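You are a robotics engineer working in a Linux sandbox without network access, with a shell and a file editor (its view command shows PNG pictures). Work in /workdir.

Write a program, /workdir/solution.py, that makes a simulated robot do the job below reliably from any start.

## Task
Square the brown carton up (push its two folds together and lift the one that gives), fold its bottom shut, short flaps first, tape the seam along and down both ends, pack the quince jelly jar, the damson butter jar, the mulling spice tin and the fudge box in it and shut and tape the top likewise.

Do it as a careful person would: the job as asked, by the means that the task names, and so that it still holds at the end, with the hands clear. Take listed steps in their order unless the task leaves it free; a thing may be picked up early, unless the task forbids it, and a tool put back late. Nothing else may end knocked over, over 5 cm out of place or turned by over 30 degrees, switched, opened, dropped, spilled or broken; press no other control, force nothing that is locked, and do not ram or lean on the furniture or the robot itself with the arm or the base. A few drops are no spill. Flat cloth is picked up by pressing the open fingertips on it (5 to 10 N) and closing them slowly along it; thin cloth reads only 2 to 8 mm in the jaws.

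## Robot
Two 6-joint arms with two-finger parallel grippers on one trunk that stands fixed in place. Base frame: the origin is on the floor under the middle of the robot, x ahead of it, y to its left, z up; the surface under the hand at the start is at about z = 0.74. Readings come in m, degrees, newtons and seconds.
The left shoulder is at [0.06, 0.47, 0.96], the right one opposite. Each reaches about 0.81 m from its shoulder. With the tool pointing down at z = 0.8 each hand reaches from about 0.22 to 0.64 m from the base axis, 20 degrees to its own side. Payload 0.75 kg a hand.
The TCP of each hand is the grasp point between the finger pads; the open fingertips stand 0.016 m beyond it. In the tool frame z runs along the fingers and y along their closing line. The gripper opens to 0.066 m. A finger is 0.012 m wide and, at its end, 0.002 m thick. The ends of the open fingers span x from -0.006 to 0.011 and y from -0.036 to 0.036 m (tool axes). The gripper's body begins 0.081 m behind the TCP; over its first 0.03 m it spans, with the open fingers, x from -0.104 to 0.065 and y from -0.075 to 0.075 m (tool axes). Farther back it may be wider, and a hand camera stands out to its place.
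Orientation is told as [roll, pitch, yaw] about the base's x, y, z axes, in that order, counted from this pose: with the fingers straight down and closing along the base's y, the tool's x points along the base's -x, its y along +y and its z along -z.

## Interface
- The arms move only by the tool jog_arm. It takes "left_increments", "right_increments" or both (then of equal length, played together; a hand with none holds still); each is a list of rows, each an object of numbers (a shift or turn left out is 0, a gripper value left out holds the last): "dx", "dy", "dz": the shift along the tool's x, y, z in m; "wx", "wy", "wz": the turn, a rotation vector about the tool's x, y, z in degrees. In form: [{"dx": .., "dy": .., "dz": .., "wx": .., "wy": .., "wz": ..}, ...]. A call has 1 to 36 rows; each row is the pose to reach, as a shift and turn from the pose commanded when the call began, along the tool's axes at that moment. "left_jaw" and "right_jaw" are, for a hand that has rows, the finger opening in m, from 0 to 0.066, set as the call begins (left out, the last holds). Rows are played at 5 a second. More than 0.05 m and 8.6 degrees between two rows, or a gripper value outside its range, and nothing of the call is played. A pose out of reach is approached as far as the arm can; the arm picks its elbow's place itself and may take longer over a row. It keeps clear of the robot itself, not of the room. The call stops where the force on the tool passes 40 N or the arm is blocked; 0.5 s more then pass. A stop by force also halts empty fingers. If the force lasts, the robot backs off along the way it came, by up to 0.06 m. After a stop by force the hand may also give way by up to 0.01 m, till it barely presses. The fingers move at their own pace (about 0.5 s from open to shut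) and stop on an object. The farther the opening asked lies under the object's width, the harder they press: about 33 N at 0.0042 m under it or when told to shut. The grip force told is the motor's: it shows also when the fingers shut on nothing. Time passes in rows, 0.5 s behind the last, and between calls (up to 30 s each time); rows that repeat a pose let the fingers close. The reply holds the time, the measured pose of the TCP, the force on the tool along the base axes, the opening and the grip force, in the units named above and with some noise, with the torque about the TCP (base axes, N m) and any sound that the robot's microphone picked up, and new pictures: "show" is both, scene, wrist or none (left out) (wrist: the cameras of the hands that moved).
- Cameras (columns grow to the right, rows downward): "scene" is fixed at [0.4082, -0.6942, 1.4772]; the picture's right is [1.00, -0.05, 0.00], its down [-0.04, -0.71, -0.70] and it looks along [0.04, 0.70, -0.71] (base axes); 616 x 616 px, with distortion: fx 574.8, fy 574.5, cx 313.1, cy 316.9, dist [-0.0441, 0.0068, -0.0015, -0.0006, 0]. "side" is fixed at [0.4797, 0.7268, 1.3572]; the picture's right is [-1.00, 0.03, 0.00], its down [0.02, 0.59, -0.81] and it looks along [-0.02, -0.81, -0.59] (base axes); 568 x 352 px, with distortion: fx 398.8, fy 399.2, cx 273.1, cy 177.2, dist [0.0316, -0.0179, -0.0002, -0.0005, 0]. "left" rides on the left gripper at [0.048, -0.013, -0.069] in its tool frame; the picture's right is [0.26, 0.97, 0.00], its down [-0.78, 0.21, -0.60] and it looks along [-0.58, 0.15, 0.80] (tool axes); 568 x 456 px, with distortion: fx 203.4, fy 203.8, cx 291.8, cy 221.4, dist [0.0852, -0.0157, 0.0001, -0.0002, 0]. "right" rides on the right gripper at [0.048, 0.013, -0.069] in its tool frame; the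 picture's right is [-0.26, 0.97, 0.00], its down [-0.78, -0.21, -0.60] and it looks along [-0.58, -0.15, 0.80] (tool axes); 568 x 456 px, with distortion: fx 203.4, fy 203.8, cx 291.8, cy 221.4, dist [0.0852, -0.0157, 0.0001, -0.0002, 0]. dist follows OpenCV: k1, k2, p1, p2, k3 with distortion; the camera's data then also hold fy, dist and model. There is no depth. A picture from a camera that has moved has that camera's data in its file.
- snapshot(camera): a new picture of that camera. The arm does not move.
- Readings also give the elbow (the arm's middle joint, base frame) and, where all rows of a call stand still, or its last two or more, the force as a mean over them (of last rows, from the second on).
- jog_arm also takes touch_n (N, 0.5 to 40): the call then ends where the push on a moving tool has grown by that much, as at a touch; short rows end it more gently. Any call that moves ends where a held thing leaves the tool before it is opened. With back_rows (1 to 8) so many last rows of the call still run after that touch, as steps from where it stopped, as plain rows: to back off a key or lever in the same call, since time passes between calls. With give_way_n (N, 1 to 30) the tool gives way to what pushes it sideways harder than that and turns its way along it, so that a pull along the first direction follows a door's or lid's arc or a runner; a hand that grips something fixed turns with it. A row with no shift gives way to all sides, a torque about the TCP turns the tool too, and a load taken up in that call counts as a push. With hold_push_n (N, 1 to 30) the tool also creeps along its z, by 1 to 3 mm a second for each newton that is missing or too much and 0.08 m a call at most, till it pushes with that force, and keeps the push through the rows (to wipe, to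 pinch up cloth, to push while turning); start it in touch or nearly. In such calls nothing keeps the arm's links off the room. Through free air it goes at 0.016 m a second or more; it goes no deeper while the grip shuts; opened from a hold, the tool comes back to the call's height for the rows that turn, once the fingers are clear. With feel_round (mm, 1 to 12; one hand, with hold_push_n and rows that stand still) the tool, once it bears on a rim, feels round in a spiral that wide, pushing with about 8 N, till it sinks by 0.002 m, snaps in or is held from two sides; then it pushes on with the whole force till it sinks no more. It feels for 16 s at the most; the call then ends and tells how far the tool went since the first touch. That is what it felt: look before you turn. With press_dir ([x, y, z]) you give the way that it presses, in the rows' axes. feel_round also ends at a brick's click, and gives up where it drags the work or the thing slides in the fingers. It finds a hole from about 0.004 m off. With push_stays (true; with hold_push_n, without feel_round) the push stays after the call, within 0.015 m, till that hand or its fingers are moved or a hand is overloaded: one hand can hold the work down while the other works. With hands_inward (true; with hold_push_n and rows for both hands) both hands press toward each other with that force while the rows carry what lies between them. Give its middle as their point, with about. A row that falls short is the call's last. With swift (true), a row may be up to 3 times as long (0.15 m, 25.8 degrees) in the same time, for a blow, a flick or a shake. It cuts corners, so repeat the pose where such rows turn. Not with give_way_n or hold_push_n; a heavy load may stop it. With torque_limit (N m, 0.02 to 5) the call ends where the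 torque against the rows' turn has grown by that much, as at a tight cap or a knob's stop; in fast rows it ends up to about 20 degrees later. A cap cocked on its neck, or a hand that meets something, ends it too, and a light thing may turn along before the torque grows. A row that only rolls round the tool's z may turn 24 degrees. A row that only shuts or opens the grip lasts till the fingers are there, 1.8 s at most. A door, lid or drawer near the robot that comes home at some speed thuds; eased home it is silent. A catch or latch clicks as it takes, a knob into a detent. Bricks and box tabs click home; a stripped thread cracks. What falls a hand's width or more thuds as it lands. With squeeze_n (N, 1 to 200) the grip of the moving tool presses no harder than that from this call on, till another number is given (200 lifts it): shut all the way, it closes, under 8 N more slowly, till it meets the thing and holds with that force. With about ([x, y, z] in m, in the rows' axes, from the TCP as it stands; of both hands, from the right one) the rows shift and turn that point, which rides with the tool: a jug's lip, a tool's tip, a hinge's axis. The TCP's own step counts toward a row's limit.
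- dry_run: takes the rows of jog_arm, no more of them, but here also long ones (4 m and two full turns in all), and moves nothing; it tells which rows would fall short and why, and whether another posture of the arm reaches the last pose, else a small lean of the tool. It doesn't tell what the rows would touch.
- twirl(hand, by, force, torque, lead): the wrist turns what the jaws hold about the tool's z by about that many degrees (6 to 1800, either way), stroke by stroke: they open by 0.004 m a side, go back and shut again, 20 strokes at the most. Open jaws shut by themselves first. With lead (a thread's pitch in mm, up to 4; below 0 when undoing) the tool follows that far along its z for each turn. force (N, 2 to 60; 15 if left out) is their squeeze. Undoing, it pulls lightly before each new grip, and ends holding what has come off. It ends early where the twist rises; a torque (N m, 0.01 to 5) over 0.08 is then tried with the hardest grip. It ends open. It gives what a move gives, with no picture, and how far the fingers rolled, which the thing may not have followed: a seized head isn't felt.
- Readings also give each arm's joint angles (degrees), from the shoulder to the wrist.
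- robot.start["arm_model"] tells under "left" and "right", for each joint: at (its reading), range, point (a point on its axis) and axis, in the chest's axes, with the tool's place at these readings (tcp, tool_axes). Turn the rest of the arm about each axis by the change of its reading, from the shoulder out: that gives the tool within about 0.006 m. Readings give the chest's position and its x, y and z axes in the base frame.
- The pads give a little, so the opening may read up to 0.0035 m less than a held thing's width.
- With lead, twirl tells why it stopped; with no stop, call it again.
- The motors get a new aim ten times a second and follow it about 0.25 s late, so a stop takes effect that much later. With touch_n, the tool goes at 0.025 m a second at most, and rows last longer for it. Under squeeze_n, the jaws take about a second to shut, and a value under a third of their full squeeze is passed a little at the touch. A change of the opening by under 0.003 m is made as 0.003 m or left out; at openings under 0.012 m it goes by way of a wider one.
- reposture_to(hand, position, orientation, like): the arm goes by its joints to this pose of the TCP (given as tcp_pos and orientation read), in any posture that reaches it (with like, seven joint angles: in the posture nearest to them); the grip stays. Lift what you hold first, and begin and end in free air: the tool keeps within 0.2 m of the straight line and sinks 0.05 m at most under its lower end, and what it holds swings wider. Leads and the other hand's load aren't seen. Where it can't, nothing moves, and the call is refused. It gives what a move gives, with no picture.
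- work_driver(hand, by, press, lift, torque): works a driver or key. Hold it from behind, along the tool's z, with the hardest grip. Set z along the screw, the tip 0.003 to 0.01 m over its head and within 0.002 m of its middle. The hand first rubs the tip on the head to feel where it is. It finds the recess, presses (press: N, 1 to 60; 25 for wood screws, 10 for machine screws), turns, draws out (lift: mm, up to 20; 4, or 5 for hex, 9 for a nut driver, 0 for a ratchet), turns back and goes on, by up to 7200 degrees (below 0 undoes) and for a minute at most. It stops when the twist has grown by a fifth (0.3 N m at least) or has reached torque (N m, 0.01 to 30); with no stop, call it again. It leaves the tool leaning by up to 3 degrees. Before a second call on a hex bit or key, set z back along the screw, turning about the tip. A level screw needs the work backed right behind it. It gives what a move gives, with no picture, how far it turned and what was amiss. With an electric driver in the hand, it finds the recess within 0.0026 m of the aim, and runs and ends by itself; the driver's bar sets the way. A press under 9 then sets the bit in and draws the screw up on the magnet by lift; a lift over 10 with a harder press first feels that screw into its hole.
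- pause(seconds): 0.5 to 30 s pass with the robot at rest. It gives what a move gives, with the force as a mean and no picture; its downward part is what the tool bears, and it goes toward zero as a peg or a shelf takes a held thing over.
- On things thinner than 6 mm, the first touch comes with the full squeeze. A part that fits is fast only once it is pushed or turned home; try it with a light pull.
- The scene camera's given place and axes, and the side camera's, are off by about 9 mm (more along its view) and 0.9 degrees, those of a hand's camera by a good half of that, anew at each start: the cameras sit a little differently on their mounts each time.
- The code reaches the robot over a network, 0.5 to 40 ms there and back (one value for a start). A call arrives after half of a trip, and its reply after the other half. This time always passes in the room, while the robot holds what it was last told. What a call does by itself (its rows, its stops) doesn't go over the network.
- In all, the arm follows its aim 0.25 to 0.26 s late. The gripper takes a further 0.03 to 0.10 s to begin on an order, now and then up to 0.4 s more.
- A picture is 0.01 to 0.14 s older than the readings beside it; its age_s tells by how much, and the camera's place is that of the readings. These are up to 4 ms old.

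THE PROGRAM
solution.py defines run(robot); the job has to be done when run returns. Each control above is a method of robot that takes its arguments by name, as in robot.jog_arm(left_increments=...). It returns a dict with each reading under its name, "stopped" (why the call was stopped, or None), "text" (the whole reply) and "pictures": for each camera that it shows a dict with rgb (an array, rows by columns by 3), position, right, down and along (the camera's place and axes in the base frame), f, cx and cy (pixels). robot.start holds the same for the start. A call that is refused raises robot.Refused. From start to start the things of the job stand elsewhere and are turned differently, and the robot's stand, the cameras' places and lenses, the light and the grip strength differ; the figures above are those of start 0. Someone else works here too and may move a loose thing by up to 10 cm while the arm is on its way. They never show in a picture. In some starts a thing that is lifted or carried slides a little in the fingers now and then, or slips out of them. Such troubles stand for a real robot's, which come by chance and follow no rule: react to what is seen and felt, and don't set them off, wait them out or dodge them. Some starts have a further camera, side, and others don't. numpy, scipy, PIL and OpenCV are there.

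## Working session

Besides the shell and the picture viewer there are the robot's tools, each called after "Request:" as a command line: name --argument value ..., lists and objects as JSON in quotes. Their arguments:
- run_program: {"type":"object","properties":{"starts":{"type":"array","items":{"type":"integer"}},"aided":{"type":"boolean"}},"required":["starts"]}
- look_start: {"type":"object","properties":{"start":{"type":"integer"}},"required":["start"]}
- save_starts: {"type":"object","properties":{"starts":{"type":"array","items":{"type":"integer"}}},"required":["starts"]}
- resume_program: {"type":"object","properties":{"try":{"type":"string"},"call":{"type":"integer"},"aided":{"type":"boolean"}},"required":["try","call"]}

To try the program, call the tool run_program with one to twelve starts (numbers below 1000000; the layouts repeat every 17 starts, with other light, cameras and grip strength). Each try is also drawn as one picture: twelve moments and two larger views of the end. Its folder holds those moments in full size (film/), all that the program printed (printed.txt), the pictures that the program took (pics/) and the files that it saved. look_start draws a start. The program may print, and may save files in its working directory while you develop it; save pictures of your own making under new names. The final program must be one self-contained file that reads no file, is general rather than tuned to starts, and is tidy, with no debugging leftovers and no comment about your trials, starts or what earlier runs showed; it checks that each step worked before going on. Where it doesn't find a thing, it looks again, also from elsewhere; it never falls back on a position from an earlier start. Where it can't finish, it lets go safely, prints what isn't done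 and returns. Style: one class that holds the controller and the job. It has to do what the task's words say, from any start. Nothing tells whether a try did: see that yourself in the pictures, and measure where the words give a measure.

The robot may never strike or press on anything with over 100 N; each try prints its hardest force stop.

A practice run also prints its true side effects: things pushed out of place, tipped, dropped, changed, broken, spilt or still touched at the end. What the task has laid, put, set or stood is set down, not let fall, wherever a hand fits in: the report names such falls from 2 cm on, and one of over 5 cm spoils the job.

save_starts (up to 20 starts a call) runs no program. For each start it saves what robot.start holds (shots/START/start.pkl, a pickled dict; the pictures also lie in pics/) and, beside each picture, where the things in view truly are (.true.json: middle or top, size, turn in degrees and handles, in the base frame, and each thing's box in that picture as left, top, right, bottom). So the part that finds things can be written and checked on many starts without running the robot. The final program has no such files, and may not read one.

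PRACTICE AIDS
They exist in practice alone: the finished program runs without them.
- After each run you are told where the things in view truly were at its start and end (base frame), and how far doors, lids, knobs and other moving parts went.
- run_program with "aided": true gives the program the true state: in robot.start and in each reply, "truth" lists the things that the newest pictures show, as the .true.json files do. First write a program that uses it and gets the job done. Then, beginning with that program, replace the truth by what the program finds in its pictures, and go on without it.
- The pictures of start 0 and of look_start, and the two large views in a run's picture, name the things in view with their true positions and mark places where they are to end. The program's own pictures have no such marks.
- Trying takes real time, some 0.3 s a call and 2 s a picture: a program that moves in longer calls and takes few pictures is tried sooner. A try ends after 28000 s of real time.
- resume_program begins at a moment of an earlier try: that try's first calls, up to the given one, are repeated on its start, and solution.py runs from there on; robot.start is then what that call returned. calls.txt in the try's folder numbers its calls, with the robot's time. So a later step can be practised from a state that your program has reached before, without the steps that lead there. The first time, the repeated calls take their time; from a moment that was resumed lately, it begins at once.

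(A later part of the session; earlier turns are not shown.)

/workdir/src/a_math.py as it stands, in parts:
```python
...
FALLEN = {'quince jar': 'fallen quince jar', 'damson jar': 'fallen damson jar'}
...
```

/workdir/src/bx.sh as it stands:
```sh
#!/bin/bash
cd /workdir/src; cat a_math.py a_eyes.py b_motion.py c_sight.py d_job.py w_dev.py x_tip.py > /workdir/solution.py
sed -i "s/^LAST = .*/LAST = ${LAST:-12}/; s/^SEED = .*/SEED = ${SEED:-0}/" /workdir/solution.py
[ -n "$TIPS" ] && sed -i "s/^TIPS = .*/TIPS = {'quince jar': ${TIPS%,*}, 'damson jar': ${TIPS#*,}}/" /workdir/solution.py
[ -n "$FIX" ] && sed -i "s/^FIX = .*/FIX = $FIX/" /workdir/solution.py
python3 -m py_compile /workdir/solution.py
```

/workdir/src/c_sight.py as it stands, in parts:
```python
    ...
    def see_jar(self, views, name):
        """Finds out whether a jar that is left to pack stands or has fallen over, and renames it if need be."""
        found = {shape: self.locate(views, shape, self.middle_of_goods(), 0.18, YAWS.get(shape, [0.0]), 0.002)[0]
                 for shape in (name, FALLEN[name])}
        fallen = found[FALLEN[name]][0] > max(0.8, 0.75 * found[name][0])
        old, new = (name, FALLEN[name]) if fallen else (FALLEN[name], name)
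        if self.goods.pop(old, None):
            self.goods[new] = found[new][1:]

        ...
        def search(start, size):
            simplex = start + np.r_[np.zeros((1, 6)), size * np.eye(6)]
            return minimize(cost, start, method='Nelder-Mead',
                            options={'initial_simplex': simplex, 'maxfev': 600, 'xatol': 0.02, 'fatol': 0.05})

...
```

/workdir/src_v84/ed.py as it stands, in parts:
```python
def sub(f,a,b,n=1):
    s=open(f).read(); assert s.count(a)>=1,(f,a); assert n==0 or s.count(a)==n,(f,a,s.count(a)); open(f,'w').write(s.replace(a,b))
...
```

```bash
cd /workdir/src; cat a_math.py | sed -n 1,171p; cat b_motion.py
```

```text
"""Erects a flat carton, tapes its bottom, packs four goods in it and tapes its top.

A pose is a pair (point between the fingertips, tool axes). The standing carton's own
coordinates are a along the seam, b to the left of it and h up from the rim.
"""
import re
from functools import partial
from itertools import product

import cv2
import numpy as np
from scipy.ndimage import gaussian_filter1d, maximum_filter1d
from scipy.optimize import minimize
from scipy.spatial.distance import pdist
from scipy.spatial.transform import Rotation

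HANDS = ('left', 'right')
TABLE = 0.74

# Arms
SHOULDER = {'left': np.array([0.06, 0.47, 0.96]), 'right': np.array([0.06, -0.47, 0.96])}
JOINT_SIGN = {'left': np.array([-1, 1, 1, -1, 1, -1]), 'right': np.ones(6)}
JOINT_RANGE = np.array([[-175, 175], [-104, 70], [2, 178], [-175, 175], [-105, 126], [-175, 175]])
JOINT_SLACK = np.array([0, 0, 0, 5, 3, 9])
UPPER_ARM, ELBOW_OFFSET, FOREARM, WRIST_TO_TIP, TCP_TO_TIP = 0.3, 0.05955, 0.3, 0.2157, 0.016
TOOL_DOWN = np.diag([-1.0, 1.0, -1.0])
OPEN = 0.066

# Carton, between the middles of its walls
HALF_LONG, HALF_WIDE, WALL, FLAP = 0.1118, 0.0767, 0.101, 0.076
RIM_UPSIDE_DOWN, RIM_UPRIGHT, FLOOR = TABLE + 0.176, TABLE + 0.105, TABLE + 0.008
FAR, LEFT, NEAR, RIGHT = range(4)

# Goods: their heights, the depth of the grip, and the place and way of the hand in the carton
FALLEN = {'quince jar': 'fallen quince jar', 'damson jar': 'fallen damson jar'}
GOODS = {'fudge box': 0.036, 'spice tin': 0.05, **dict.fromkeys(FALLEN, 0.072), **dict.fromkeys(FALLEN.values(), 0.054)}
GRIP_DEPTH = {'fudge box': 0.014, 'spice tin': 0.014, **dict.fromkeys(FALLEN, 0.018),
              **dict.fromkeys(FALLEN.values(), 0.043)}
PACKING = {'fudge box': (0.055, -0.018, -90, 11, 22), 'spice tin': (-0.005, -0.035, -90, 15),
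           'quince jar': (-0.005, 0.032, -90, 3), 'damson jar': (-0.066, 0.0, -180, 10)}
BOARD = TABLE + 0.008

# Tape gun: u runs from the handle to the head, v across it, w up as it lies
GUN_MIDDLE_HEIGHT = TABLE + 0.029
GUN_GRIP = np.array([-0.05, -0.0165, -0.006])
GUN_ROLLER = np.array([0.1415, -0.05, 0.0])
GUN_DROOP = 48
GUN_SEAT = np.array([0.006, 0.001, 0.0035, 0, 0, 0])
WALL_LANE = 0.007  # the soft arm gives to the right by so much when the roller presses on an end wall
GUN_WEIGHT_CENTRE = np.array([0.06, -0.02, 0.04])

# What the eyes estimate: the carton, and for each camera its mount's error, its wobble and its arm's joint errors
CAMERAS = ('scene', 'side', 'left', 'right')
X, Y, TURN, SHEAR, LIFT, TIP_A, TIP_B, FLAPS = *range(7), slice(7, 11)
MOUNT, WOBBLE, JOINTS = ({name: slice(first + 18 * k, first + 18 * k + 6) for k, name in enumerate(CAMERAS)}
                         for first in (11, 17, 23))
STATE_SIZE = 11 + 18 * len(CAMERAS)


def vec(*values):
    return np.array(values, float)


def cos(angle):
    return np.cos(np.radians(angle))


def sin(angle):
    return np.sin(np.radians(angle))


def rot_x(angle):
    return np.array([[1, 0, 0], [0, cos(angle), -sin(angle)], [0, sin(angle), cos(angle)]])


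def rot_y(angle):
    return np.array([[cos(angle), 0, sin(angle)], [0, 1, 0], [-sin(angle), 0, cos(angle)]])


def rot_z(angle):
    return np.array([[cos(angle), -sin(angle), 0], [sin(angle), cos(angle), 0], [0, 0, 1]])


def from_rotvec(turn):
    return Rotation.from_rotvec(turn, degrees=True).as_matrix()


def to_rotvec(axes):
    return Rotation.from_matrix(axes).as_rotvec(degrees=True)


def aim(azimuth, tilt, spin=0):
    """Tool axes with the fingers tilted from straight down toward an azimuth, spun about themselves."""
    return rot_z(azimuth) @ rot_y(180 - tilt) @ rot_z(spin)


def lean(azimuth, tilt, axes):
    """The tool axes with the fingertips swung toward an azimuth."""
    return rot_z(azimuth) @ rot_y(-tilt) @ rot_z(-azimuth) @ axes


def raised(pose, height):
    return pose[0] + vec(0, 0, height), pose[1]


def sweep(first, last, step=10):
    return np.linspace(first, last, int(np.ceil(abs(last - first) / step)) + 1)


def arm_chain(hand, joints):
    """The elbow, the wrist, the fingertip pose and the six joint axes."""
    q = joints * JOINT_SIGN[hand]
    waist = rot_z(q[0])
    elbow = SHOULDER[hand] + waist @ rot_y(q[1]) @ vec(ELBOW_OFFSET, 0, UPPER_ARM)
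    forearm = waist @ rot_y(q[1] + q[2])
    wrist = elbow + FOREARM * forearm[:, 2]
    rolled = forearm @ rot_z(q[3])
    tool = rolled @ rot_y(q[4]) @ rot_z(q[5])
    axes = np.array([vec(0, 0, 1), waist[:, 1], waist[:, 1], forearm[:, 2], rolled[:, 1], tool[:, 2]])
    return elbow, wrist, (wrist + WRIST_TO_TIP * tool[:, 2], tool), axes * JOINT_SIGN[hand][:, None]


def forward(hand, joints):
    return arm_chain(hand, joints)[2]


def corrected(hand, joints, errors, pose):
    """A pose that rides with the tool, after the joints have turned on by the errors."""
    before, after = forward(hand, joints), forward(hand, joints + errors)
    turn = after[1] @ before[1].T
    return after[0] + turn @ (pose[0] - before[0]), turn @ pose[1]


def inverse(hand, pose, near=None):
    """Joint angles for a pose, nearest to `near` or else with the wrist bent down; None out of reach."""
    wrist = pose[0] - WRIST_TO_TIP * pose[1][:, 2] - SHOULDER[hand]
    out, reach = np.hypot(wrist[0], wrist[1]), np.linalg.norm(wrist)
    upper, offset = np.hypot(ELBOW_OFFSET, UPPER_ARM), np.arctan2(ELBOW_OFFSET, UPPER_ARM)
    if not 0.05 < reach < upper + FOREARM:
        return None
    lift = np.arccos((upper ** 2 + reach ** 2 - FOREARM ** 2) / (2 * upper * reach))
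    bend = np.arccos((upper ** 2 + FOREARM ** 2 - reach ** 2) / (2 * upper * FOREARM))
    arm = np.degrees([np.arctan2(wrist[1], wrist[0]), np.arctan2(out, wrist[2]) - lift - offset,
                      np.pi - bend + offset])
    m = (rot_z(arm[0]) @ rot_y(arm[1] + arm[2])).T @ pose[1]
    options = [np.r_[arm, np.degrees([np.arctan2(s * m[1, 2], s * m[0, 2]), s * np.arccos(np.clip(m[2, 2], -1, 1)),
                                      np.arctan2(s * m[2, 1], -s * m[2, 0])])] * JOINT_SIGN[hand] for s in (1, -1)]
    joints = options[0]
    if near is not None:
        joints = near + min(((q - near + 180) % 360 - 180 for q in options), key=np.linalg.norm)
    return joints if np.all(np.abs(joints - np.clip(joints, *JOINT_RANGE.T)) <= JOINT_SLACK) else None


def gun_in_hand(seat):
    """The gun's middle and axes in the tool's, when it sits shifted and turned by `seat` from the aimed grip."""
    axes = from_rotvec(seat[3:]) @ (rot_y(-GUN_DROOP) @ TOOL_DOWN @ rot_z(180)).T
    return vec(0, 0, -TCP_TO_TIP) + axes @ (seat[:3] - GUN_GRIP), axes


def friction_lag(hand, joints, sense, with_gun):
    """How far each joint trails its command after turning in the given sense (-1 to 1)."""
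    elbow, wrist, (point, tool), axes = arm_chain(hand, joints)
    levers = point + tool @ GUN_WEIGHT_CENTRE - np.array([SHOULDER[hand], SHOULDER[hand], elbow, wrist, wrist, wrist])
    softness = vec(0, 0.15 - 0.1 * sense[1], 0.04, 0.65, 0.35, 1.0)
    sag = np.sum(axes * np.cross(levers, vec(0, 0, -9.81)), axis=1) * softness
    elbow, wrist = elbow - SHOULDER[hand], wrist - SHOULDER[hand]
    outward = vec(wrist[0], wrist[1], 0) / np.hypot(wrist[0], wrist[1])
    load = 9.81 * (0.775 * elbow + 1.275 * wrist + 0.063 * tool[:, 2]) @ outward
    rising = vec(-0.12, -0.55 + 0.12 * load, 0, -0.2, -0.22, -0.2)
    falling = vec(0.12, 0.4 + 0.25 * load, 0.8, 0.2, 0.22, 0.2)
    return (rising + falling) / 2 + (rising - falling) / 2 * sense + with_gun * sag


class CartonPacker:
    """The controller of both arms, the eyes and the job."""

    def __init__(self, robot):
        self.robot = robot
        self.reading = robot.start
        self.init_sight()
        self.joints = {hand: self.read_joints(hand) for hand in HANDS}
        self.goal = {hand: self.pose(hand) for hand in HANDS}
        self.sent = dict(self.goal)
        self.sense = {hand: np.zeros(6) for hand in HANDS}
        self.held = {hand: None for hand in HANDS}
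        self.taken_at, self.grasp = dict(self.goal), None
        self.slackened = set()
        self.gun_lifted = False
        self.rips, self.most_rips, self.aside = 0, 0, 0.0

    # ---------------------------------------------------------------- moving

    def call(self, control, **arguments):
        """Calls the robot, and counts the rips with which tape has come off the roll since it last parted."""
        try:
            reply = getattr(self.robot, control)(**arguments)
        except self.robot.Refused as refusal:
            raise RuntimeError(f'the robot refused a move ({refusal})') from refusal
        self.reading = {**self.reading, 'stopped': None, **reply}
        for line in reply.get('text', '').splitlines():
            for sound in re.findall(r'\b(rip|snap)\b', line) if line.startswith('heard') else ():
                self.rips = self.rips + 1 if sound == 'rip' else 0
                self.most_rips = max(self.most_rips, self.rips)
        return reply

    def read_pose(self, hand):
        axes = Rotation.from_euler('xyz', self.reading[hand + '_orientation'], degrees=True).as_matrix() @ TOOL_DOWN
        return np.array(self.reading[hand + '_tcp_pos']) + TCP_TO_TIP * axes[:, 2], axes

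    def read_joints(self, hand):
        return np.delete(np.array(self.reading[hand + '_joint angles'], float), 2)

    def true_joints(self, hand):
        return self.read_joints(hand) + self.state[JOINTS[hand]]

    def pose(self, hand):
        """The pose as read, put right by what the cameras have told of the joints' errors."""
        return corrected(hand, self.read_joints(hand), self.state[JOINTS[hand]], self.read_pose(hand))

    def lag(self, hand):
        """How far the fingertips are held off their goal."""
        return self.pose(hand)[0] - self.goal[hand][0]

    def width(self, hand):
        return self.reading[hand + '_grip_width']

    def reach(self, hand, pose, near):
        joints = inverse(hand, pose, near)
        if joints is None:
            raise RuntimeError(f'a place is out of the {hand} arm\'s reach')
        return joints

    def straight_path(self, hand, poses, step):
        path, (point, axes) = [], self.goal[hand]
        for end_point, end_axes in poses:
            turn = to_rotvec(axes.T @ end_axes)
            count = max(1, int(np.ceil(max(np.linalg.norm(end_point - point) / step, np.linalg.norm(turn) / 6.2))))
            path += [(point + (end_point - point) * part, axes @ from_rotvec(turn * part))
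                     for part in np.arange(1, count + 1) / count]
            point, axes = end_point, end_axes
        return path

    def swinging_path(self, hand, poses, step):
        """Straight lines for the fingertips on which the tool turns evenly by the joints, for long ways."""
        path, point, joints, parts = [], self.goal[hand][0], self.joints[hand], np.linspace(0, 1, 31)
        for pose in poses:
            change, shift = self.reach(hand, pose, None) - joints, pose[0] - point
            samples = [forward(hand, joints + change * part)[1] for part in parts]
            least = max(np.linalg.norm(shift) / 30 / step, np.abs(change).max() / 30 / 12)
            rows = np.cumsum([0] + [max(least, np.linalg.norm(to_rotvec(a.T @ b)) / 6.5)
                                    for a, b in zip(samples, samples[1:])])
            count = max(1, int(np.ceil(rows[-1])))
            path += [(point + shift * part, forward(hand, joints + change * part)[1])
                     for part in np.interp(np.arange(1, count + 1) / count * rows[-1], rows, parts)]
            point, joints = pose[0], joints + change
        return path

    def commands(self, hand, path):
        """For each pose of a path: the pose to send, the joint angles and their sense of turning."""
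        joints, sense, result = self.joints[hand], self.sense[hand], []
        for pose in path:
            following = self.reach(hand, pose, joints)
            sense = np.clip(sense + (following - joints) / 0.25, -1, 1)
            joints = following
            errors = self.state[JOINTS[hand]] + friction_lag(hand, joints, sense, self.gun_lifted and hand == 'right')
            result.append((forward(hand, np.clip(joints - errors, *(JOINT_RANGE + vec(0.5, -0.5)).T)), joints, sense))
        return result

    def row(self, hand, pose):
        point, axes = self.sent[hand]
        shift = axes.T @ (pose[0] - point - TCP_TO_TIP * (pose[1][:, 2] - axes[:, 2]))
        return dict(zip(('dx', 'dy', 'dz', 'wx', 'wy', 'wz'), map(float, [*shift, *to_rotvec(axes.T @ pose[1])])))

    def plan(self, targets, step, hold, swing):
        """Paths of equal length for the hands and their commands, in rows that are short enough."""
        draw = self.swinging_path if swing else self.straight_path
        paths = {hand: draw(hand, poses if isinstance(poses, list) else [poses], step)
                 for hand, poses in targets.items()}
        count = max(map(len, paths.values())) + hold
        paths = {hand: path + path[-1:] * (count - len(path)) for hand, path in paths.items()}
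        planned = {hand: self.commands(hand, path) for hand, path in paths.items()}
        for hand, commands in planned.items():
            points = [self.sent[hand][0]] + [command[0][0] for command in commands]
            if np.linalg.norm(np.diff(points, axis=0), axis=1).max() > 0.046 and step > 0.008:
                return self.plan(targets, 0.75 * step, hold, swing)
        return paths, planned, count

    def move(self, step=0.028, hold=0, swing=False, left=None, right=None, **orders):
        """Takes the hands through a pose or a list of poses."""
        targets = {hand: poses for hand, poses in zip(HANDS, (left, right)) if poses is not None}
        paths, planned, count = self.plan(targets, step, hold, swing)
        done = 0
        while done < count:
            rows = {hand + '_increments': [self.row(hand, command[0]) for command in commands[done:done + 36]]
                    for hand, commands in planned.items()}
            stop = self.call('jog_arm', **rows, **orders).get('stopped')
            if stop:
                self.after_stop(stop, [hand for hand in HANDS if hand not in paths])
                done = min(done + int(stop.split('row ')[1].split()[0]), count - 1)
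                return self.move(step, **{hand: path[done:] for hand, path in paths.items()})
            done = min(done + 36, count)
            for hand, path in paths.items():
                self.sent[hand], self.joints[hand], self.sense[hand] = planned[hand][done - 1]
                self.goal[hand] = path[done - 1]
                if np.abs(self.true_joints(hand) - self.joints[hand]).max() > 45:
                    self.joints[hand] = self.true_joints(hand)
        for hand in self.slackened.intersection(paths) if swing else ():
            self.repose(hand, self.goal[hand])

    def after_stop(self, stop, idle):
        """A stop slackens both arms: an idle one presses again. What an idle hand loses is missed later."""
        goals, self.slackened = dict(self.goal), set(HANDS)
        for hand in HANDS:
            self.sent[hand], self.goal[hand] = self.read_pose(hand), self.pose(hand)
            self.joints[hand] = self.true_joints(hand)
        culprit = 'left' if 'left hand' in stop else 'right'
        for hand in idle:
            if hand != culprit:
                self.move(**{hand: goals[hand]})
        if 'held thing left' not in stop:
            raise RuntimeError(f'the {culprit} arm was blocked')
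        name, self.held[culprit] = self.held[culprit], None
        self.gun_lifted = self.gun_lifted and name != 'tape gun'
        if name and culprit not in idle:
            raise RuntimeError(f'the {name} slipped out of the fingers')

    def repose(self, hand, pose):
        """Goes to a pose from any posture, which also tells exactly what the arm is commanded."""
        self.joints[hand] = self.reach(hand, pose, None)
        point, axes = self.sent[hand] = self.commands(hand, [pose])[0][0]
        self.goal[hand] = pose
        self.slackened.discard(hand)
        self.call('reposture_to', hand=hand, position=(point - TCP_TO_TIP * axes[:, 2]).tolist(),
                  orientation=Rotation.from_matrix(axes @ TOOL_DOWN).as_euler('xyz', degrees=True).tolist(),
                  like=np.insert(self.joints[hand], 2, 0).tolist())

    def grip(self, hand, opening, hold=2, **options):
        self.move(hold=hold, **{hand: self.goal[hand], hand + '_jaw': opening}, **options)

    def take(self, hand, name, least, most, **options):
        """Shuts the jaws and checks that something of the right width is in them."""
        self.grip(hand, 0.0, **options)
        if not least < self.width(hand) < most:
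            raise RuntimeError(f'the {name} is not in the jaws')
        self.held[hand], self.taken_at[hand] = name, self.goal[hand]

    def release(self, hand, opening, **options):
        self.held[hand] = None
        self.grip(hand, opening, **options)

    def feel(self, steps, tries):
        """Steps each hand by its given shift until it no longer follows."""
        ways = {hand: shift / np.linalg.norm(shift) for hand, shift in steps.items()}
        history = {hand: [] for hand in steps}
        for _ in range(tries):
            for hand, way in list(ways.items()):
                history[hand].append((-self.lag(hand) @ way, -way @ self.reading[hand + '_wrist_force']))
                lag, force = history[hand][-1] - np.min(history[hand][-4:], axis=0)
                if lag > 0.006 or (lag > 0.0025 and force > 9 and history[hand][-1][1] > 14):
                    del ways[hand]
            if not ways:
                return True
            self.move(**{hand: (self.goal[hand][0] + steps[hand], self.goal[hand][1]) for hand in ways})
        return False
```

```bash
cd /workdir; ls; ls -d */090* 2>/dev/null | head -20; for d in $(ls -d */090_start617 */090_start626 */090_start615 2>/dev/null); do echo == $d; grep -E "jar#|BAD|tip |Trying|Could" $d/printed.txt | cut -c1-230 | head -30; done
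```

```text
__pycache__
dev
pics
runs
shots
solution.py
src
src_v59
src_v61
src_v62
src_v63
src_v74
src_v81
src_v84
start0
runs/090_start613
runs/090_start614
runs/090_start615
runs/090_start616
runs/090_start617
runs/090_start624
runs/090_start625
runs/090_start626
runs/090_start629
runs/090_start636
== runs/090_start615
Trying again, as the spice tin slipped out of the fingers
Trying again, as the quince jar is not in the jaws
Trying again, as the fallen quince jar slipped out of the fingers
== runs/090_start617
Trying again, as the quince jar is not to be seen
Trying again, as the quince jar is not to be seen
Trying again, as the quince jar is not to be seen
Trying again, as the quince jar is not to be seen
Trying again, as the quince jar is not to be seen
Trying again, as the quince jar is not to be seen
== runs/090_start626
Trying again, as the quince jar is not to be seen
Trying again, as the quince jar is not to be seen
Trying again, as the quince jar is not to be seen
Trying again, as the quince jar is not to be seen
Trying again, as the quince jar is not to be seen
```

```bash
cd /workdir; ls runs/090_start617 | head -20; for s in 617 626 615; do echo == $s; grep -hE "jar#|BAD|tip " runs/090_start$s/*.txt runs/090_start$s/*.log 2>/dev/null | cut -c1-230 | head -14; done; echo; grep -hE "jar#" runs/089_*/log.txt runs/090_*/log.txt 2>/dev/null | wc -l
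```

```text
calls.txt
film
film.png
log.pkl
looks.pkl
out.txt
pics
printed.txt
solution.py
states.pkl
== 617
--- tip quince jar call=326
   jar#54  qui[522 201]ERR[ 54 -38] y0 0.88  fal[474 241]ERR[6 2]3 y348 1.00 TRUE [0.468, 0.239, 0.775] 90 -15.0
   jar#54  dam[522 200]ERR[3 1] y0 1.46  fal[472 240]ERR[-47  41]84 y348 0.74 TRUE [0.519, 0.199, 0.784] 0 -96.0
--- tip quince jar call=430
   jar#70  qui[315 158]ERR[ 4 72] y0 0.36  fal[325  88]ERR[14  2]15 y48 0.59 TRUE [0.311, 0.086, 0.767] 90 -147.0
   BAD jar
--- tip quince jar call=459
   jar#75  qui[375 210]ERR[ 64 124] y0 0.35  fal[325  88]ERR[14  2]15 y48 0.58 TRUE [0.311, 0.086, 0.767] 90 -147.0
   BAD jar
--- tip quince jar call=476
   jar#80  qui[485 208]ERR[174 122] y0 0.35  fal[325  88]ERR[14  2]15 y48 0.59 TRUE [0.311, 0.086, 0.767] 90 -147.0
   BAD jar
   jar#85  qui[315 158]ERR[ 4 72] y0 0.36  fal[325  88]ERR[14  2]15 y48 0.59 TRUE [0.311, 0.086, 0.767] 90 -147.0
   BAD jar
== 626
--- tip quince jar call=336
   jar#58  qui[405 298]ERR[-76  37] y0 0.94  fal[491 268]ERR[10  7]4 y324 0.97 TRUE [0.481, 0.261, 0.775] 90 140.0
   jar#58  dam[404 298]ERR[2 3] y0 1.62  fal[488 264]ERR[ 86 -31]50 y324 0.86 TRUE [0.402, 0.295, 0.784] 0 94.0
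--- tip quince jar call=439
   jar#74  qui[452 255]ERR[0 1] y0 1.02  fal[464 257]ERR[12  3]37 y288 0.49 TRUE [0.452, 0.254, 0.784] 0 71.0
--- tip quince jar call=468
   jar#80  qui[367 127]ERR[-21  30] y0 0.48  fal[379 115]ERR[-9 18]86 y84 0.63 TRUE [0.388, 0.097, 0.767] 90 178.0
   BAD jar
--- tip quince jar call=497
   jar#85  qui[367 127]ERR[-21  30] y0 0.48  fal[379 117]ERR[-9 20]86 y84 0.63 TRUE [0.388, 0.097, 0.767] 90 178.0
   BAD jar
   jar#90  qui[367 127]ERR[-21  30] y0 0.49  fal[379 117]ERR[-9 20]86 y84 0.63 TRUE [0.388, 0.097, 0.767] 90 178.0
   BAD jar
   jar#95  qui[367 127]ERR[-21  30] y0 0.47  fal[379 115]ERR[-9 18]86 y84 0.62 TRUE [0.388, 0.097, 0.767] 90 178.0
== 615
   jar#51  qui[368 184]ERR[-5 -1] y0 1.38  fal[358  66]ERR[ -15 -119]-82 y180 0.73 TRUE [0.373, 0.185, 0.784] 0 82.0
   jar#51  dam[388 270]ERR[-7 -2] y0 1.74  fal[470 158]ERR[  75 -114]-10 y72 0.63 TRUE [0.395, 0.272, 0.784] 0 82.0
--- tip quince jar call=367
   jar#63  qui[388 270]ERR[-97  95] y0 0.89  fal[490 178]ERR[5 3]7 y312 1.07 TRUE [0.485, 0.175, 0.775] 90 125.0
   jar#63  dam[389 271]ERR[-6 -1] y0 1.71  fal[473 177]ERR[ 78 -95]-46 y36 0.84 TRUE [0.395, 0.272, 0.784] 0 82.0
--- tip quince jar call=477
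   jar#80  qui[269  57]ERR[-167 -116] y0 0.62  fal[431 173]ERR[-5  0]-2 y336 1.09 TRUE [0.436, 0.173, 0.775] 90 -22.0
--- tip quince jar call=549
   jar#90  qui[267  57]ERR[-191 -178] y0 0.64  fal[453 235]ERR[-5  0]-4 y348 1.15 TRUE [0.458, 0.235, 0.775] 90 172.0
--- tip quince jar call=621
   jar#100  qui[268  59]ERR[-115   -3] y0 0.60  fal[376  61]ERR[-7 -1]0 y204 0.71 TRUE [0.383, 0.062, 0.767] 90 -156.0
   BAD jar
   jar#107  qui[281 -76]ERR[-102 -138] y0 0.64  fal[379  58]ERR[-4 -4]0 y204 0.98 TRUE [0.383, 0.062, 0.767] 90 -156.0
   jar#114  qui[ 214 -121]ERR[-169 -191] y0 0.62  fal[378  67]ERR[-5 -3]2 y204 1.01 TRUE [0.383, 0.07, 0.767] 90 -158.0

0
```

```bash
cd /workdir/src; cat w_dev.py | cut -c1-260; cat ed.py; cat ../dev/tl.sh
```

```text
# ======================================================================== development wrapper
import glob, os, pickle, time, traceback


def rpy_of(axes):
    return Rotation.from_matrix(axes @ TOOL_DOWN).as_euler('xyz', degrees=True)


def true_standing(T):
    c = T['brown carton']; A = (c['yaw'] + 90) % 180 - 90; P = {'front': np.array(c['centre'][:2])}
    for k in ('left', 'right', 'back'):
        for n, f in ((k + ' wall', 'centre'), (k + ' bottom flap', 'pivot'), (k + ' top flap', 'pivot')):
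            if n in T: P[k] = np.array(T[n][f][:2]); break
    if 'back' in P: m = (P['front'] + P['back']) / 2
    elif 'left' in P and 'right' in P: m = (P['left'] + P['right']) / 2
    else: m = np.array(T['inside']['top'][:2])
    d = rot_z(-A)[:2, :2] @ (P['front'] - m); skew = np.degrees(np.arctan(d[0] / d[1]))
    flaps = {}
    for n, t in T.items():
        if 'flap' in n and t['pivot'][2] > c['centre'][2]:
            d = rot_z(-A)[:2, :2] @ (np.array(t['pivot'][:2]) - m)
            flaps[(FAR if d[0] > 0 else NEAR) if n.split()[0] in ('left', 'right') else (LEFT if d[1] > 0 else RIGHT)] = t['now']
    return m, A, skew, flaps


def true_opening(T):
    return T['left wall']['now'] if 'left wall' in T else T['right wall']['now'] if 'right wall' in T else 180 - T['back wall']['now'] if 'back wall' in T else np.nan


def true_roller(T, centre, turn, rim, guess):
    from scipy.optimize import least_squares
    t = T.get('red tape gun')
    if not t or 'handles' not in t: return None
    d = np.subtract(t['handles'][0], t['centre'])
    def res(r):
        G = guess @ from_rotvec(r)
        return np.r_[(G @ [-.093, -.0165, 0] - d) * 2000, (np.degrees(np.arccos(G[2, 2])) - t['tilt']) / .3, ((np.degrees(np.arctan2(G[1, 0], G[0, 0])) - t['yaw'] + 180) % 360 - 180) * np.hypot(G[0, 0], G[1, 0]) / .4, r / 15]
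    G = guess @ from_rotvec(least_squares(res, np.zeros(3)).x); M = rot_z(turn); g = M.T @ G
    return (t['centre'] + G @ GUN_ROLLER - vec(*centre, rim)) @ M, np.degrees(np.arctan2(g[0, 0], -g[2, 0])), round(np.degrees(np.arcsin(g[0, 2])))


TRUE_NAME = {'fudge box': 'fudge box', 'spice tin': 'mulling spice tin', 'quince jar': 'quince jelly jar', 'damson jar': 'damson butter jar'}


class Logged(CartonPacker):
    KEEP = ('robot', 'out', 'log', 'reading', 'began', 'looks', 'T')

    def __init__(self, robot):
        self.n = 0; self.out = open('out.txt', 'w'); self.log = []; self.looks = []; self.began = time.time(); self.T = {}; self.first = 0; self.sounds = []
        self.note_truth(robot.start)
        super().__init__(robot)
        if robot.start['time'] > 0:
            key = self.key(robot.start)
            best = (1e9,)
            for f in sorted(glob.glob('/workdir/runs/*/states.pkl'))[::-1]:
                for k, v in pickle.load(open(f, 'rb')).items():
                    d = np.abs(np.subtract(k, key)); d = max(d[0] * 0.002, d[1:].max())
                    if d < best[0]: best = (d, f, v)
            if best[0] > 0.006: raise SystemExit('no state for ' + str(key))
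            self.__dict__.update(best[2]); self.say('resumed', best[:2], self.first)

    @staticmethod
    def key(r): return (round(r['time'], 1), *r['left_tcp_pos'], *r['right_tcp_pos'])

    def say(self, *a): print(*a, file=self.out, flush=True)

    def note_truth(self, reply):
        if 'truth' in reply: self.T = {t['name'].replace('brown carton ', ''): t for t in reply['truth']}

    def truth_text(self):
        T, o = self.T, ''
        if 'brown carton' in T:
            c = T['brown carton']
            if 60 < c['tilt'] < 120:
                try:
                    m, A, sk, fl = true_standing(T)
                    o += f"S({m[0]*1000:.0f},{m[1]*1000:.0f},{c['centre'][2]*1000:.0f}) A{A:.0f} t{c['tilt']} sk{sk:.0f} " + ' '.join('FLNR'[k] + f'{v:.0f}' for k, v in sorted(fl.items()))
                except Exception: o += 'S?'
            else: o += f"C({c['centre'][0]*1000:.0f},{c['centre'][1]*1000:.0f},{c['centre'][2]*1000:.0f}) y{c['yaw']:.0f} t{c['tilt']} th{true_opening(T):.0f}"
        return o

    def call(self, control, **arguments):
        reply = super().call(control, **arguments); self.n += 1; self.note_truth(reply)
        self.sounds += [x.strip() for line in reply.get('text', '').splitlines() if line.startswith('heard:') for x in line[6:].split(',')]
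        self.log.append(dict(n=self.n, control=control, L={k: v for k, v in reply.items() if k != 'pictures'}))
        if control == 'jog_arm': self.pending = [h for h in HANDS if h + '_increments' in arguments]
        return reply

    def move(self, *a, **k):
        import sys
        f = sys._getframe(1)
        while f.f_code.co_name in ('move', 'grip', 'feel', 'take', 'release', 'after_stop', 'carry', 'drag'): f = f.f_back
        n = len(self.sounds)
        try: super().move(*a, **k)
        finally:
            L = self.reading; s = f"[{self.n}] {f.f_code.co_name}:{f.f_lineno} t={L['time']} {self.truth_text()}"
            for h in HANDS:
                if k.get(h) is not None: s += f" |{h[0]} e={np.round(self.lag(h)*1000).astype(int)} F={np.round(L[h+'_wrist_force']).astype(int)} w={L[h+'_grip_width']*1000:.0f}"
            if self.sounds[n:]: s += ' HEARD ' + ','.join(self.sounds[n:])
            if L.get('stopped'): s += ' STOP ' + L['stopped'][:90]
            self.say(s + self.extra())
            self.log[-1]['goal'] = dict(self.goal); self.log[-1]['at'] = (f.f_code.co_name, f.f_lineno)
        key = self.first, f.f_code.co_name
        if key in FAULTS:
            FAULTS[key] -= 1
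            if FAULTS[key] == 0: raise RuntimeError('injected')

    def steps(self):
        s = super().steps(); a, b = s[6][1], s[7][1]
        return s[:6] + [('put back and check', lambda: (a(), b()))] + s[8:]

    def tape_tint(self, view, places):
        r = super().tape_tint(view, places)
        more = super().tape_tint(view, [(places[0][0], -h) for h in np.arange(0.005, 0.105, 0.005)]) if len(places) == 3 else r
        self.say('   tint', view['name'], np.round(100 * r.min()), np.round(100 * more).astype(int).tolist()); return r

    def inspect(self):
        self.move(right=[(self.at(0.1, -0.2, 0.15), aim(self.turn + 90, 20)), (self.at(0.17, -0.1, 0.05), aim(self.turn + 100, 25))], swing=True)
        self.shoot('right', 'scene')

    def extra(self):
        s = ''
        if self.gun_lifted and self.T.get('red tape gun', {}).get('tilt', 0) > 65:
            r = true_roller(self.T, self.centre, self.turn, self.rim, self.pose('right')[1] @ gun_in_hand(self.gun_seat)[1])
            if r: s += f" roller{np.round(r[0]*1000).astype(int)}/{np.round((self.roller()-r[0])*1000).astype(int)} l{r[1]:.0f} k{r[2]}"
        elif self.T.get('red tape gun', {}).get('tilt', 0) > 1: t = self.T['red tape gun']; s += f" G{t['centre']} y{t['yaw']} t{t['tilt']}"
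        for k, n in TRUE_NAME.items():
            t = self.T.get(n)
            if t and (t['foot_top_z'][0] > .7495 or t['tilt'] > 1): s += f" {k[:3]}{np.round(np.array(t['centre'])*1000).astype(int)}t{t['tilt']}"
        return s

    def work(self):
        S = {}; steps = self.steps()
        try:
            for i in range(self.first, min(len(steps), LAST + 1)):
                self.first = i
                if self.n:
                    S[self.key(self.reading)] = pickle.loads(pickle.dumps({k: v for k, v in self.__dict__.items() if k not in self.KEEP}))
                    pickle.dump(S, open('states.pkl', 'wb'))
                self.say(f'=== {i} {steps[i][0]} call={self.n} t={self.reading["time"]} W={time.time()-self.began:.0f}')
                steps[i][1]()
            self.say('=== END', self.reading['time'])
            if INSPECT and i == 18 and 'Fake' not in str(self.robot): self.inspect()
        except Exception:
            self.say('=== FAILED', traceback.format_exc()[-900:])
            if 'Fake' in str(self.robot): raise
            for c in self.robot.start['pictures']: self.call('snapshot', camera=c)
            self.let_go()
        finally:
            pickle.dump(self.log, open('log.pkl', 'wb')); pickle.dump(self.looks, open('looks.pkl', 'wb'))


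class Watched(Logged):
    """Logs what the eyes find beside the truth, and keeps the looks."""

    def note_truth(self, reply):
        super().note_truth(reply)

    def shoot(self, *names):
        import sys
        f = sys._getframe(1)
        while f.f_code.co_name.split('_')[0] in ('see', 'find', 'look', '<lambda>'): f = f.f_back
        T, pics, views = {}, {}, []
        for c in names:
            if c not in self.cameras: continue
            p = self.call('snapshot', camera=c)['pictures'][c]; T.update(self.T); views.append(self.view_of(c, p))
            pics[c] = {k: v for k, v in p.items() if k != 'rgb'}; pics[c]['sum'] = int(p['rgb'].sum())
        self.T = T
        self.looks.append(dict(tag=sys._getframe(1).f_code.co_name, at=(f.f_code.co_name, f.f_lineno), step=self.first, n=self.n, T=T, pics=pics, L={k: v for k, v in self.reading.items() if k not in ('pictures', 'truth')},
                               me=pickle.dumps({k: v for k, v in self.__dict__.items() if k not in self.KEEP})))
        return views

    def see_carton(self, *a, **k):
        t = time.process_time(); self.agreement = np.zeros(4); ok = super().see_carton(*a, **k); FITS.clear(); i = lambda v: np.round(v).astype(int)
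        self.looks[-1].setdefault('calls', []).append((a[:3], {x: y for x, y in k.items() if x != 'views'})); self.looks[-1]['after'] = self.state.copy()
        s = f"   see#{len(self.looks)-1} {'' if ok else 'LOST '}ag{i(self.agreement)} {time.process_time()-t:.1f}s {i(self.centre*1000)} A{self.turn:.0f} sk{self.skew:.0f}" + (f" fl{i(self.flaps)}" if self.rim else '')
        try:
            c = self.T['brown carton']
            if self.rim is None: e = np.r_[(self.centre - c['centre'][:2]) * 1000, self.turn - c['yaw'] - 90, self.skew + 90 - true_opening(self.T)]; fe = ''
            else:
                m, A, sk, fl = true_standing(self.T); e = np.r_[(self.centre - m) * 1000, self.turn - A, self.skew - sk]; fe = i([self.flaps[k] - fl.get(k, self.flaps[k]) for k in range(4)])
            s += f" ERR{i(e)}{fe}" + (' BAD' if np.abs(e[:2]).max() > 9 or abs(e[2]) > 3 else '') + self.inside_text()
        except Exception: pass
        self.say(s); return ok

    def fit_carton(self, *a):
        FITS.append(super().fit_carton(*a)); return FITS[-1]

    def fit_one_by_one(self, *a):
        FITS.append(super().fit_one_by_one(*a)); return FITS[-1]

    def believe(self, state, doubt):
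        self.agreement = next((r[2] for r in FITS[::-1] if r[0] is state), np.zeros(4)); super().believe(state, doubt)

    def inside_text(self):
        s = ''
        for k, n in TRUE_NAME.items():
            t = self.T.get(n)
            if t and self.first > 8:
                d = rot_z(-self.turn) @ (vec(*t['centre']) - vec(*self.centre, FLOOR))
                if abs(d[0]) < .12 and abs(d[1]) < .08 and (k == list(PACKING)[min(self.first - 9, 3)] or t['tilt'] or self.first == 13): s += f" {k[:3]}{np.round(d*1000).astype(int)}t{t['tilt']}"
        return s

    def thing_text(self, name, place, yaw):
        t = self.T.get(TRUE_NAME.get(name.replace('fallen ', ''), 'red tape gun'))
        return f" {name[:3]}{np.round(place[:2]*1000).astype(int)}" + (f"ERR{np.round((place[:2]-t['centre'][:2])*1000).astype(int)}" + (f"{(yaw-t['yaw']+90)%180-90:.0f}" if name in YAWS else '') if t else '')

    def match_goods(self, *a):
        r = super().match_goods(*a)
        if self.first == 0 or len(a[0]) > 3 or 'side' not in self.cameras and len(a[0]) > 2: self.say(f'   goods#{len(self.looks)-1}', *[self.thing_text(n, p, y) + f' {s:.2f}' for n, (s, p, y) in r.items()])
        return r

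    def refine(self, views, name, *a):
        r = super().refine(views, name, *a); self.say(f'   refine#{len(self.looks)-1}', self.thing_text(name, *r[1:]), f'{r[0]:.2f}'); return r

    def see_gun_in_hand(self):
        try: super().see_gun_in_hand()
        finally: self.say(f'   seat#{len(self.looks)-1}', np.round((self.gun_seat - GUN_SEAT) * vec(1e3, 1e3, 1e3, 1, 1, 1)), self.extra())

    def choose_grasp(self, name):
        g = super().choose_grasp(name)
        if name == 'fudge box' and OFFSET is not None: g = g[0], OFFSET
        self.say('   grasp', name, round(g[0]), g[1], 'room', round(1000 * self.finger_room(name, *g))); return g

    def see_packed(self, name, a, b):
        r = super().see_packed(name, a, b); self.say(f'   packed#{len(self.looks)-1}', name, r); return r

    def attempt(self, action):
        def noted():
            try: action()
            except RuntimeError as e: self.say('   RETRY', e); raise
        return super().attempt(noted)


FITS = []
FAULTS = {}
LAST = 99
INSPECT = False
OFFSET = None


def run(robot):
    Watched(robot).work()
def sub(f,a,b,n=1):
    s=open(f).read(); assert s.count(a)>=1,(f,a); assert n==0 or s.count(a)==n,(f,a,s.count(a)); open(f,'w').write(s.replace(a,b))
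def between(f,a,b,new):
    s=open(f).read(); i=s.index(a); j=s.index(b,i); open(f,'w').write(s[:i]+new+s[j:])
#!/bin/bash
sed -E 's/t=[0-9.]+ S\([^|]*//; s/ (spi|fud)\[[^]]*\]t[0-9]( |$)/ /g' /workdir/runs/$1/out.txt | tr -s ' ' | awk -v f="${2:-=== 12}" 'index($0,f)==1{p=1} p' | grep -v "${HIDE:-hover\|back_off\|look_over\|pick:\|tip:\|grasp\|goods#}" | cut -c1-${W:-170}
```

```bash
cd /workdir/src; python3 - <<'E'
from ed import *
sub('c_sight.py', """        fallen = found[FALLEN[name]][0] > max(0.8, 0.75 * found[name][0])
        old, new = (name, FALLEN[name]) if fallen else (FALLEN[name], name)
""", """        standing, lying = (score for score, _, _ in found.values())
        fallen = lying > standing or lying > max(0.8, 0.75 * standing)
        old, new = (name, FALLEN[name]) if fallen else (FALLEN[name], name)
""")
E
python3 - <<'E'
import glob,re
rows=[]
for f in glob.glob('/workdir/runs/08[5-9]_*/out.txt')+glob.glob('/workdir/runs/090_*/out.txt'):
    for l in open(f):
        m=re.search(r'jar#\d+\s+(\w+)\[.*?y0 ([\d.]+)\s+fal.*? y\d+ ([\d.]+) TRUE \[.*\] (\d+)',l)
        if m: rows.append((m[1],float(m[2]),float(m[3]),int(m[4])>45,f.split('/')[3]))
st=[r for r in rows if not r[3]]; fa=[r for r in rows if r[3]]
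print(len(st),len(fa))
rule=lambda s,l: l>s or l>max(.8,.75*s)
print('standing wrong',[r for r in st if rule(r[1],r[2])])
print('fallen wrong',[r for r in fa if not rule(r[1],r[2])])
print('lowest standing',sorted(st,key=lambda r:r[1])[:6])
E
FIX=False SEED=0 TIPS=4,4 bash bx.sh
```

```text
57 65
standing wrong []
fallen wrong []
lowest standing [('qui', 1.02, 0.49, False, '090_start626'), ('qui', 1.16, 0.66, False, '090_start636'), ('qui', 1.18, 0.66, False, '089_start604'), ('dam', 1.18, 0.58, False, '089_start608'), ('dam', 1.21, 0.59, False, '089_start608'), ('qui', 1.23, 0.74, False, '089_start604')]
```

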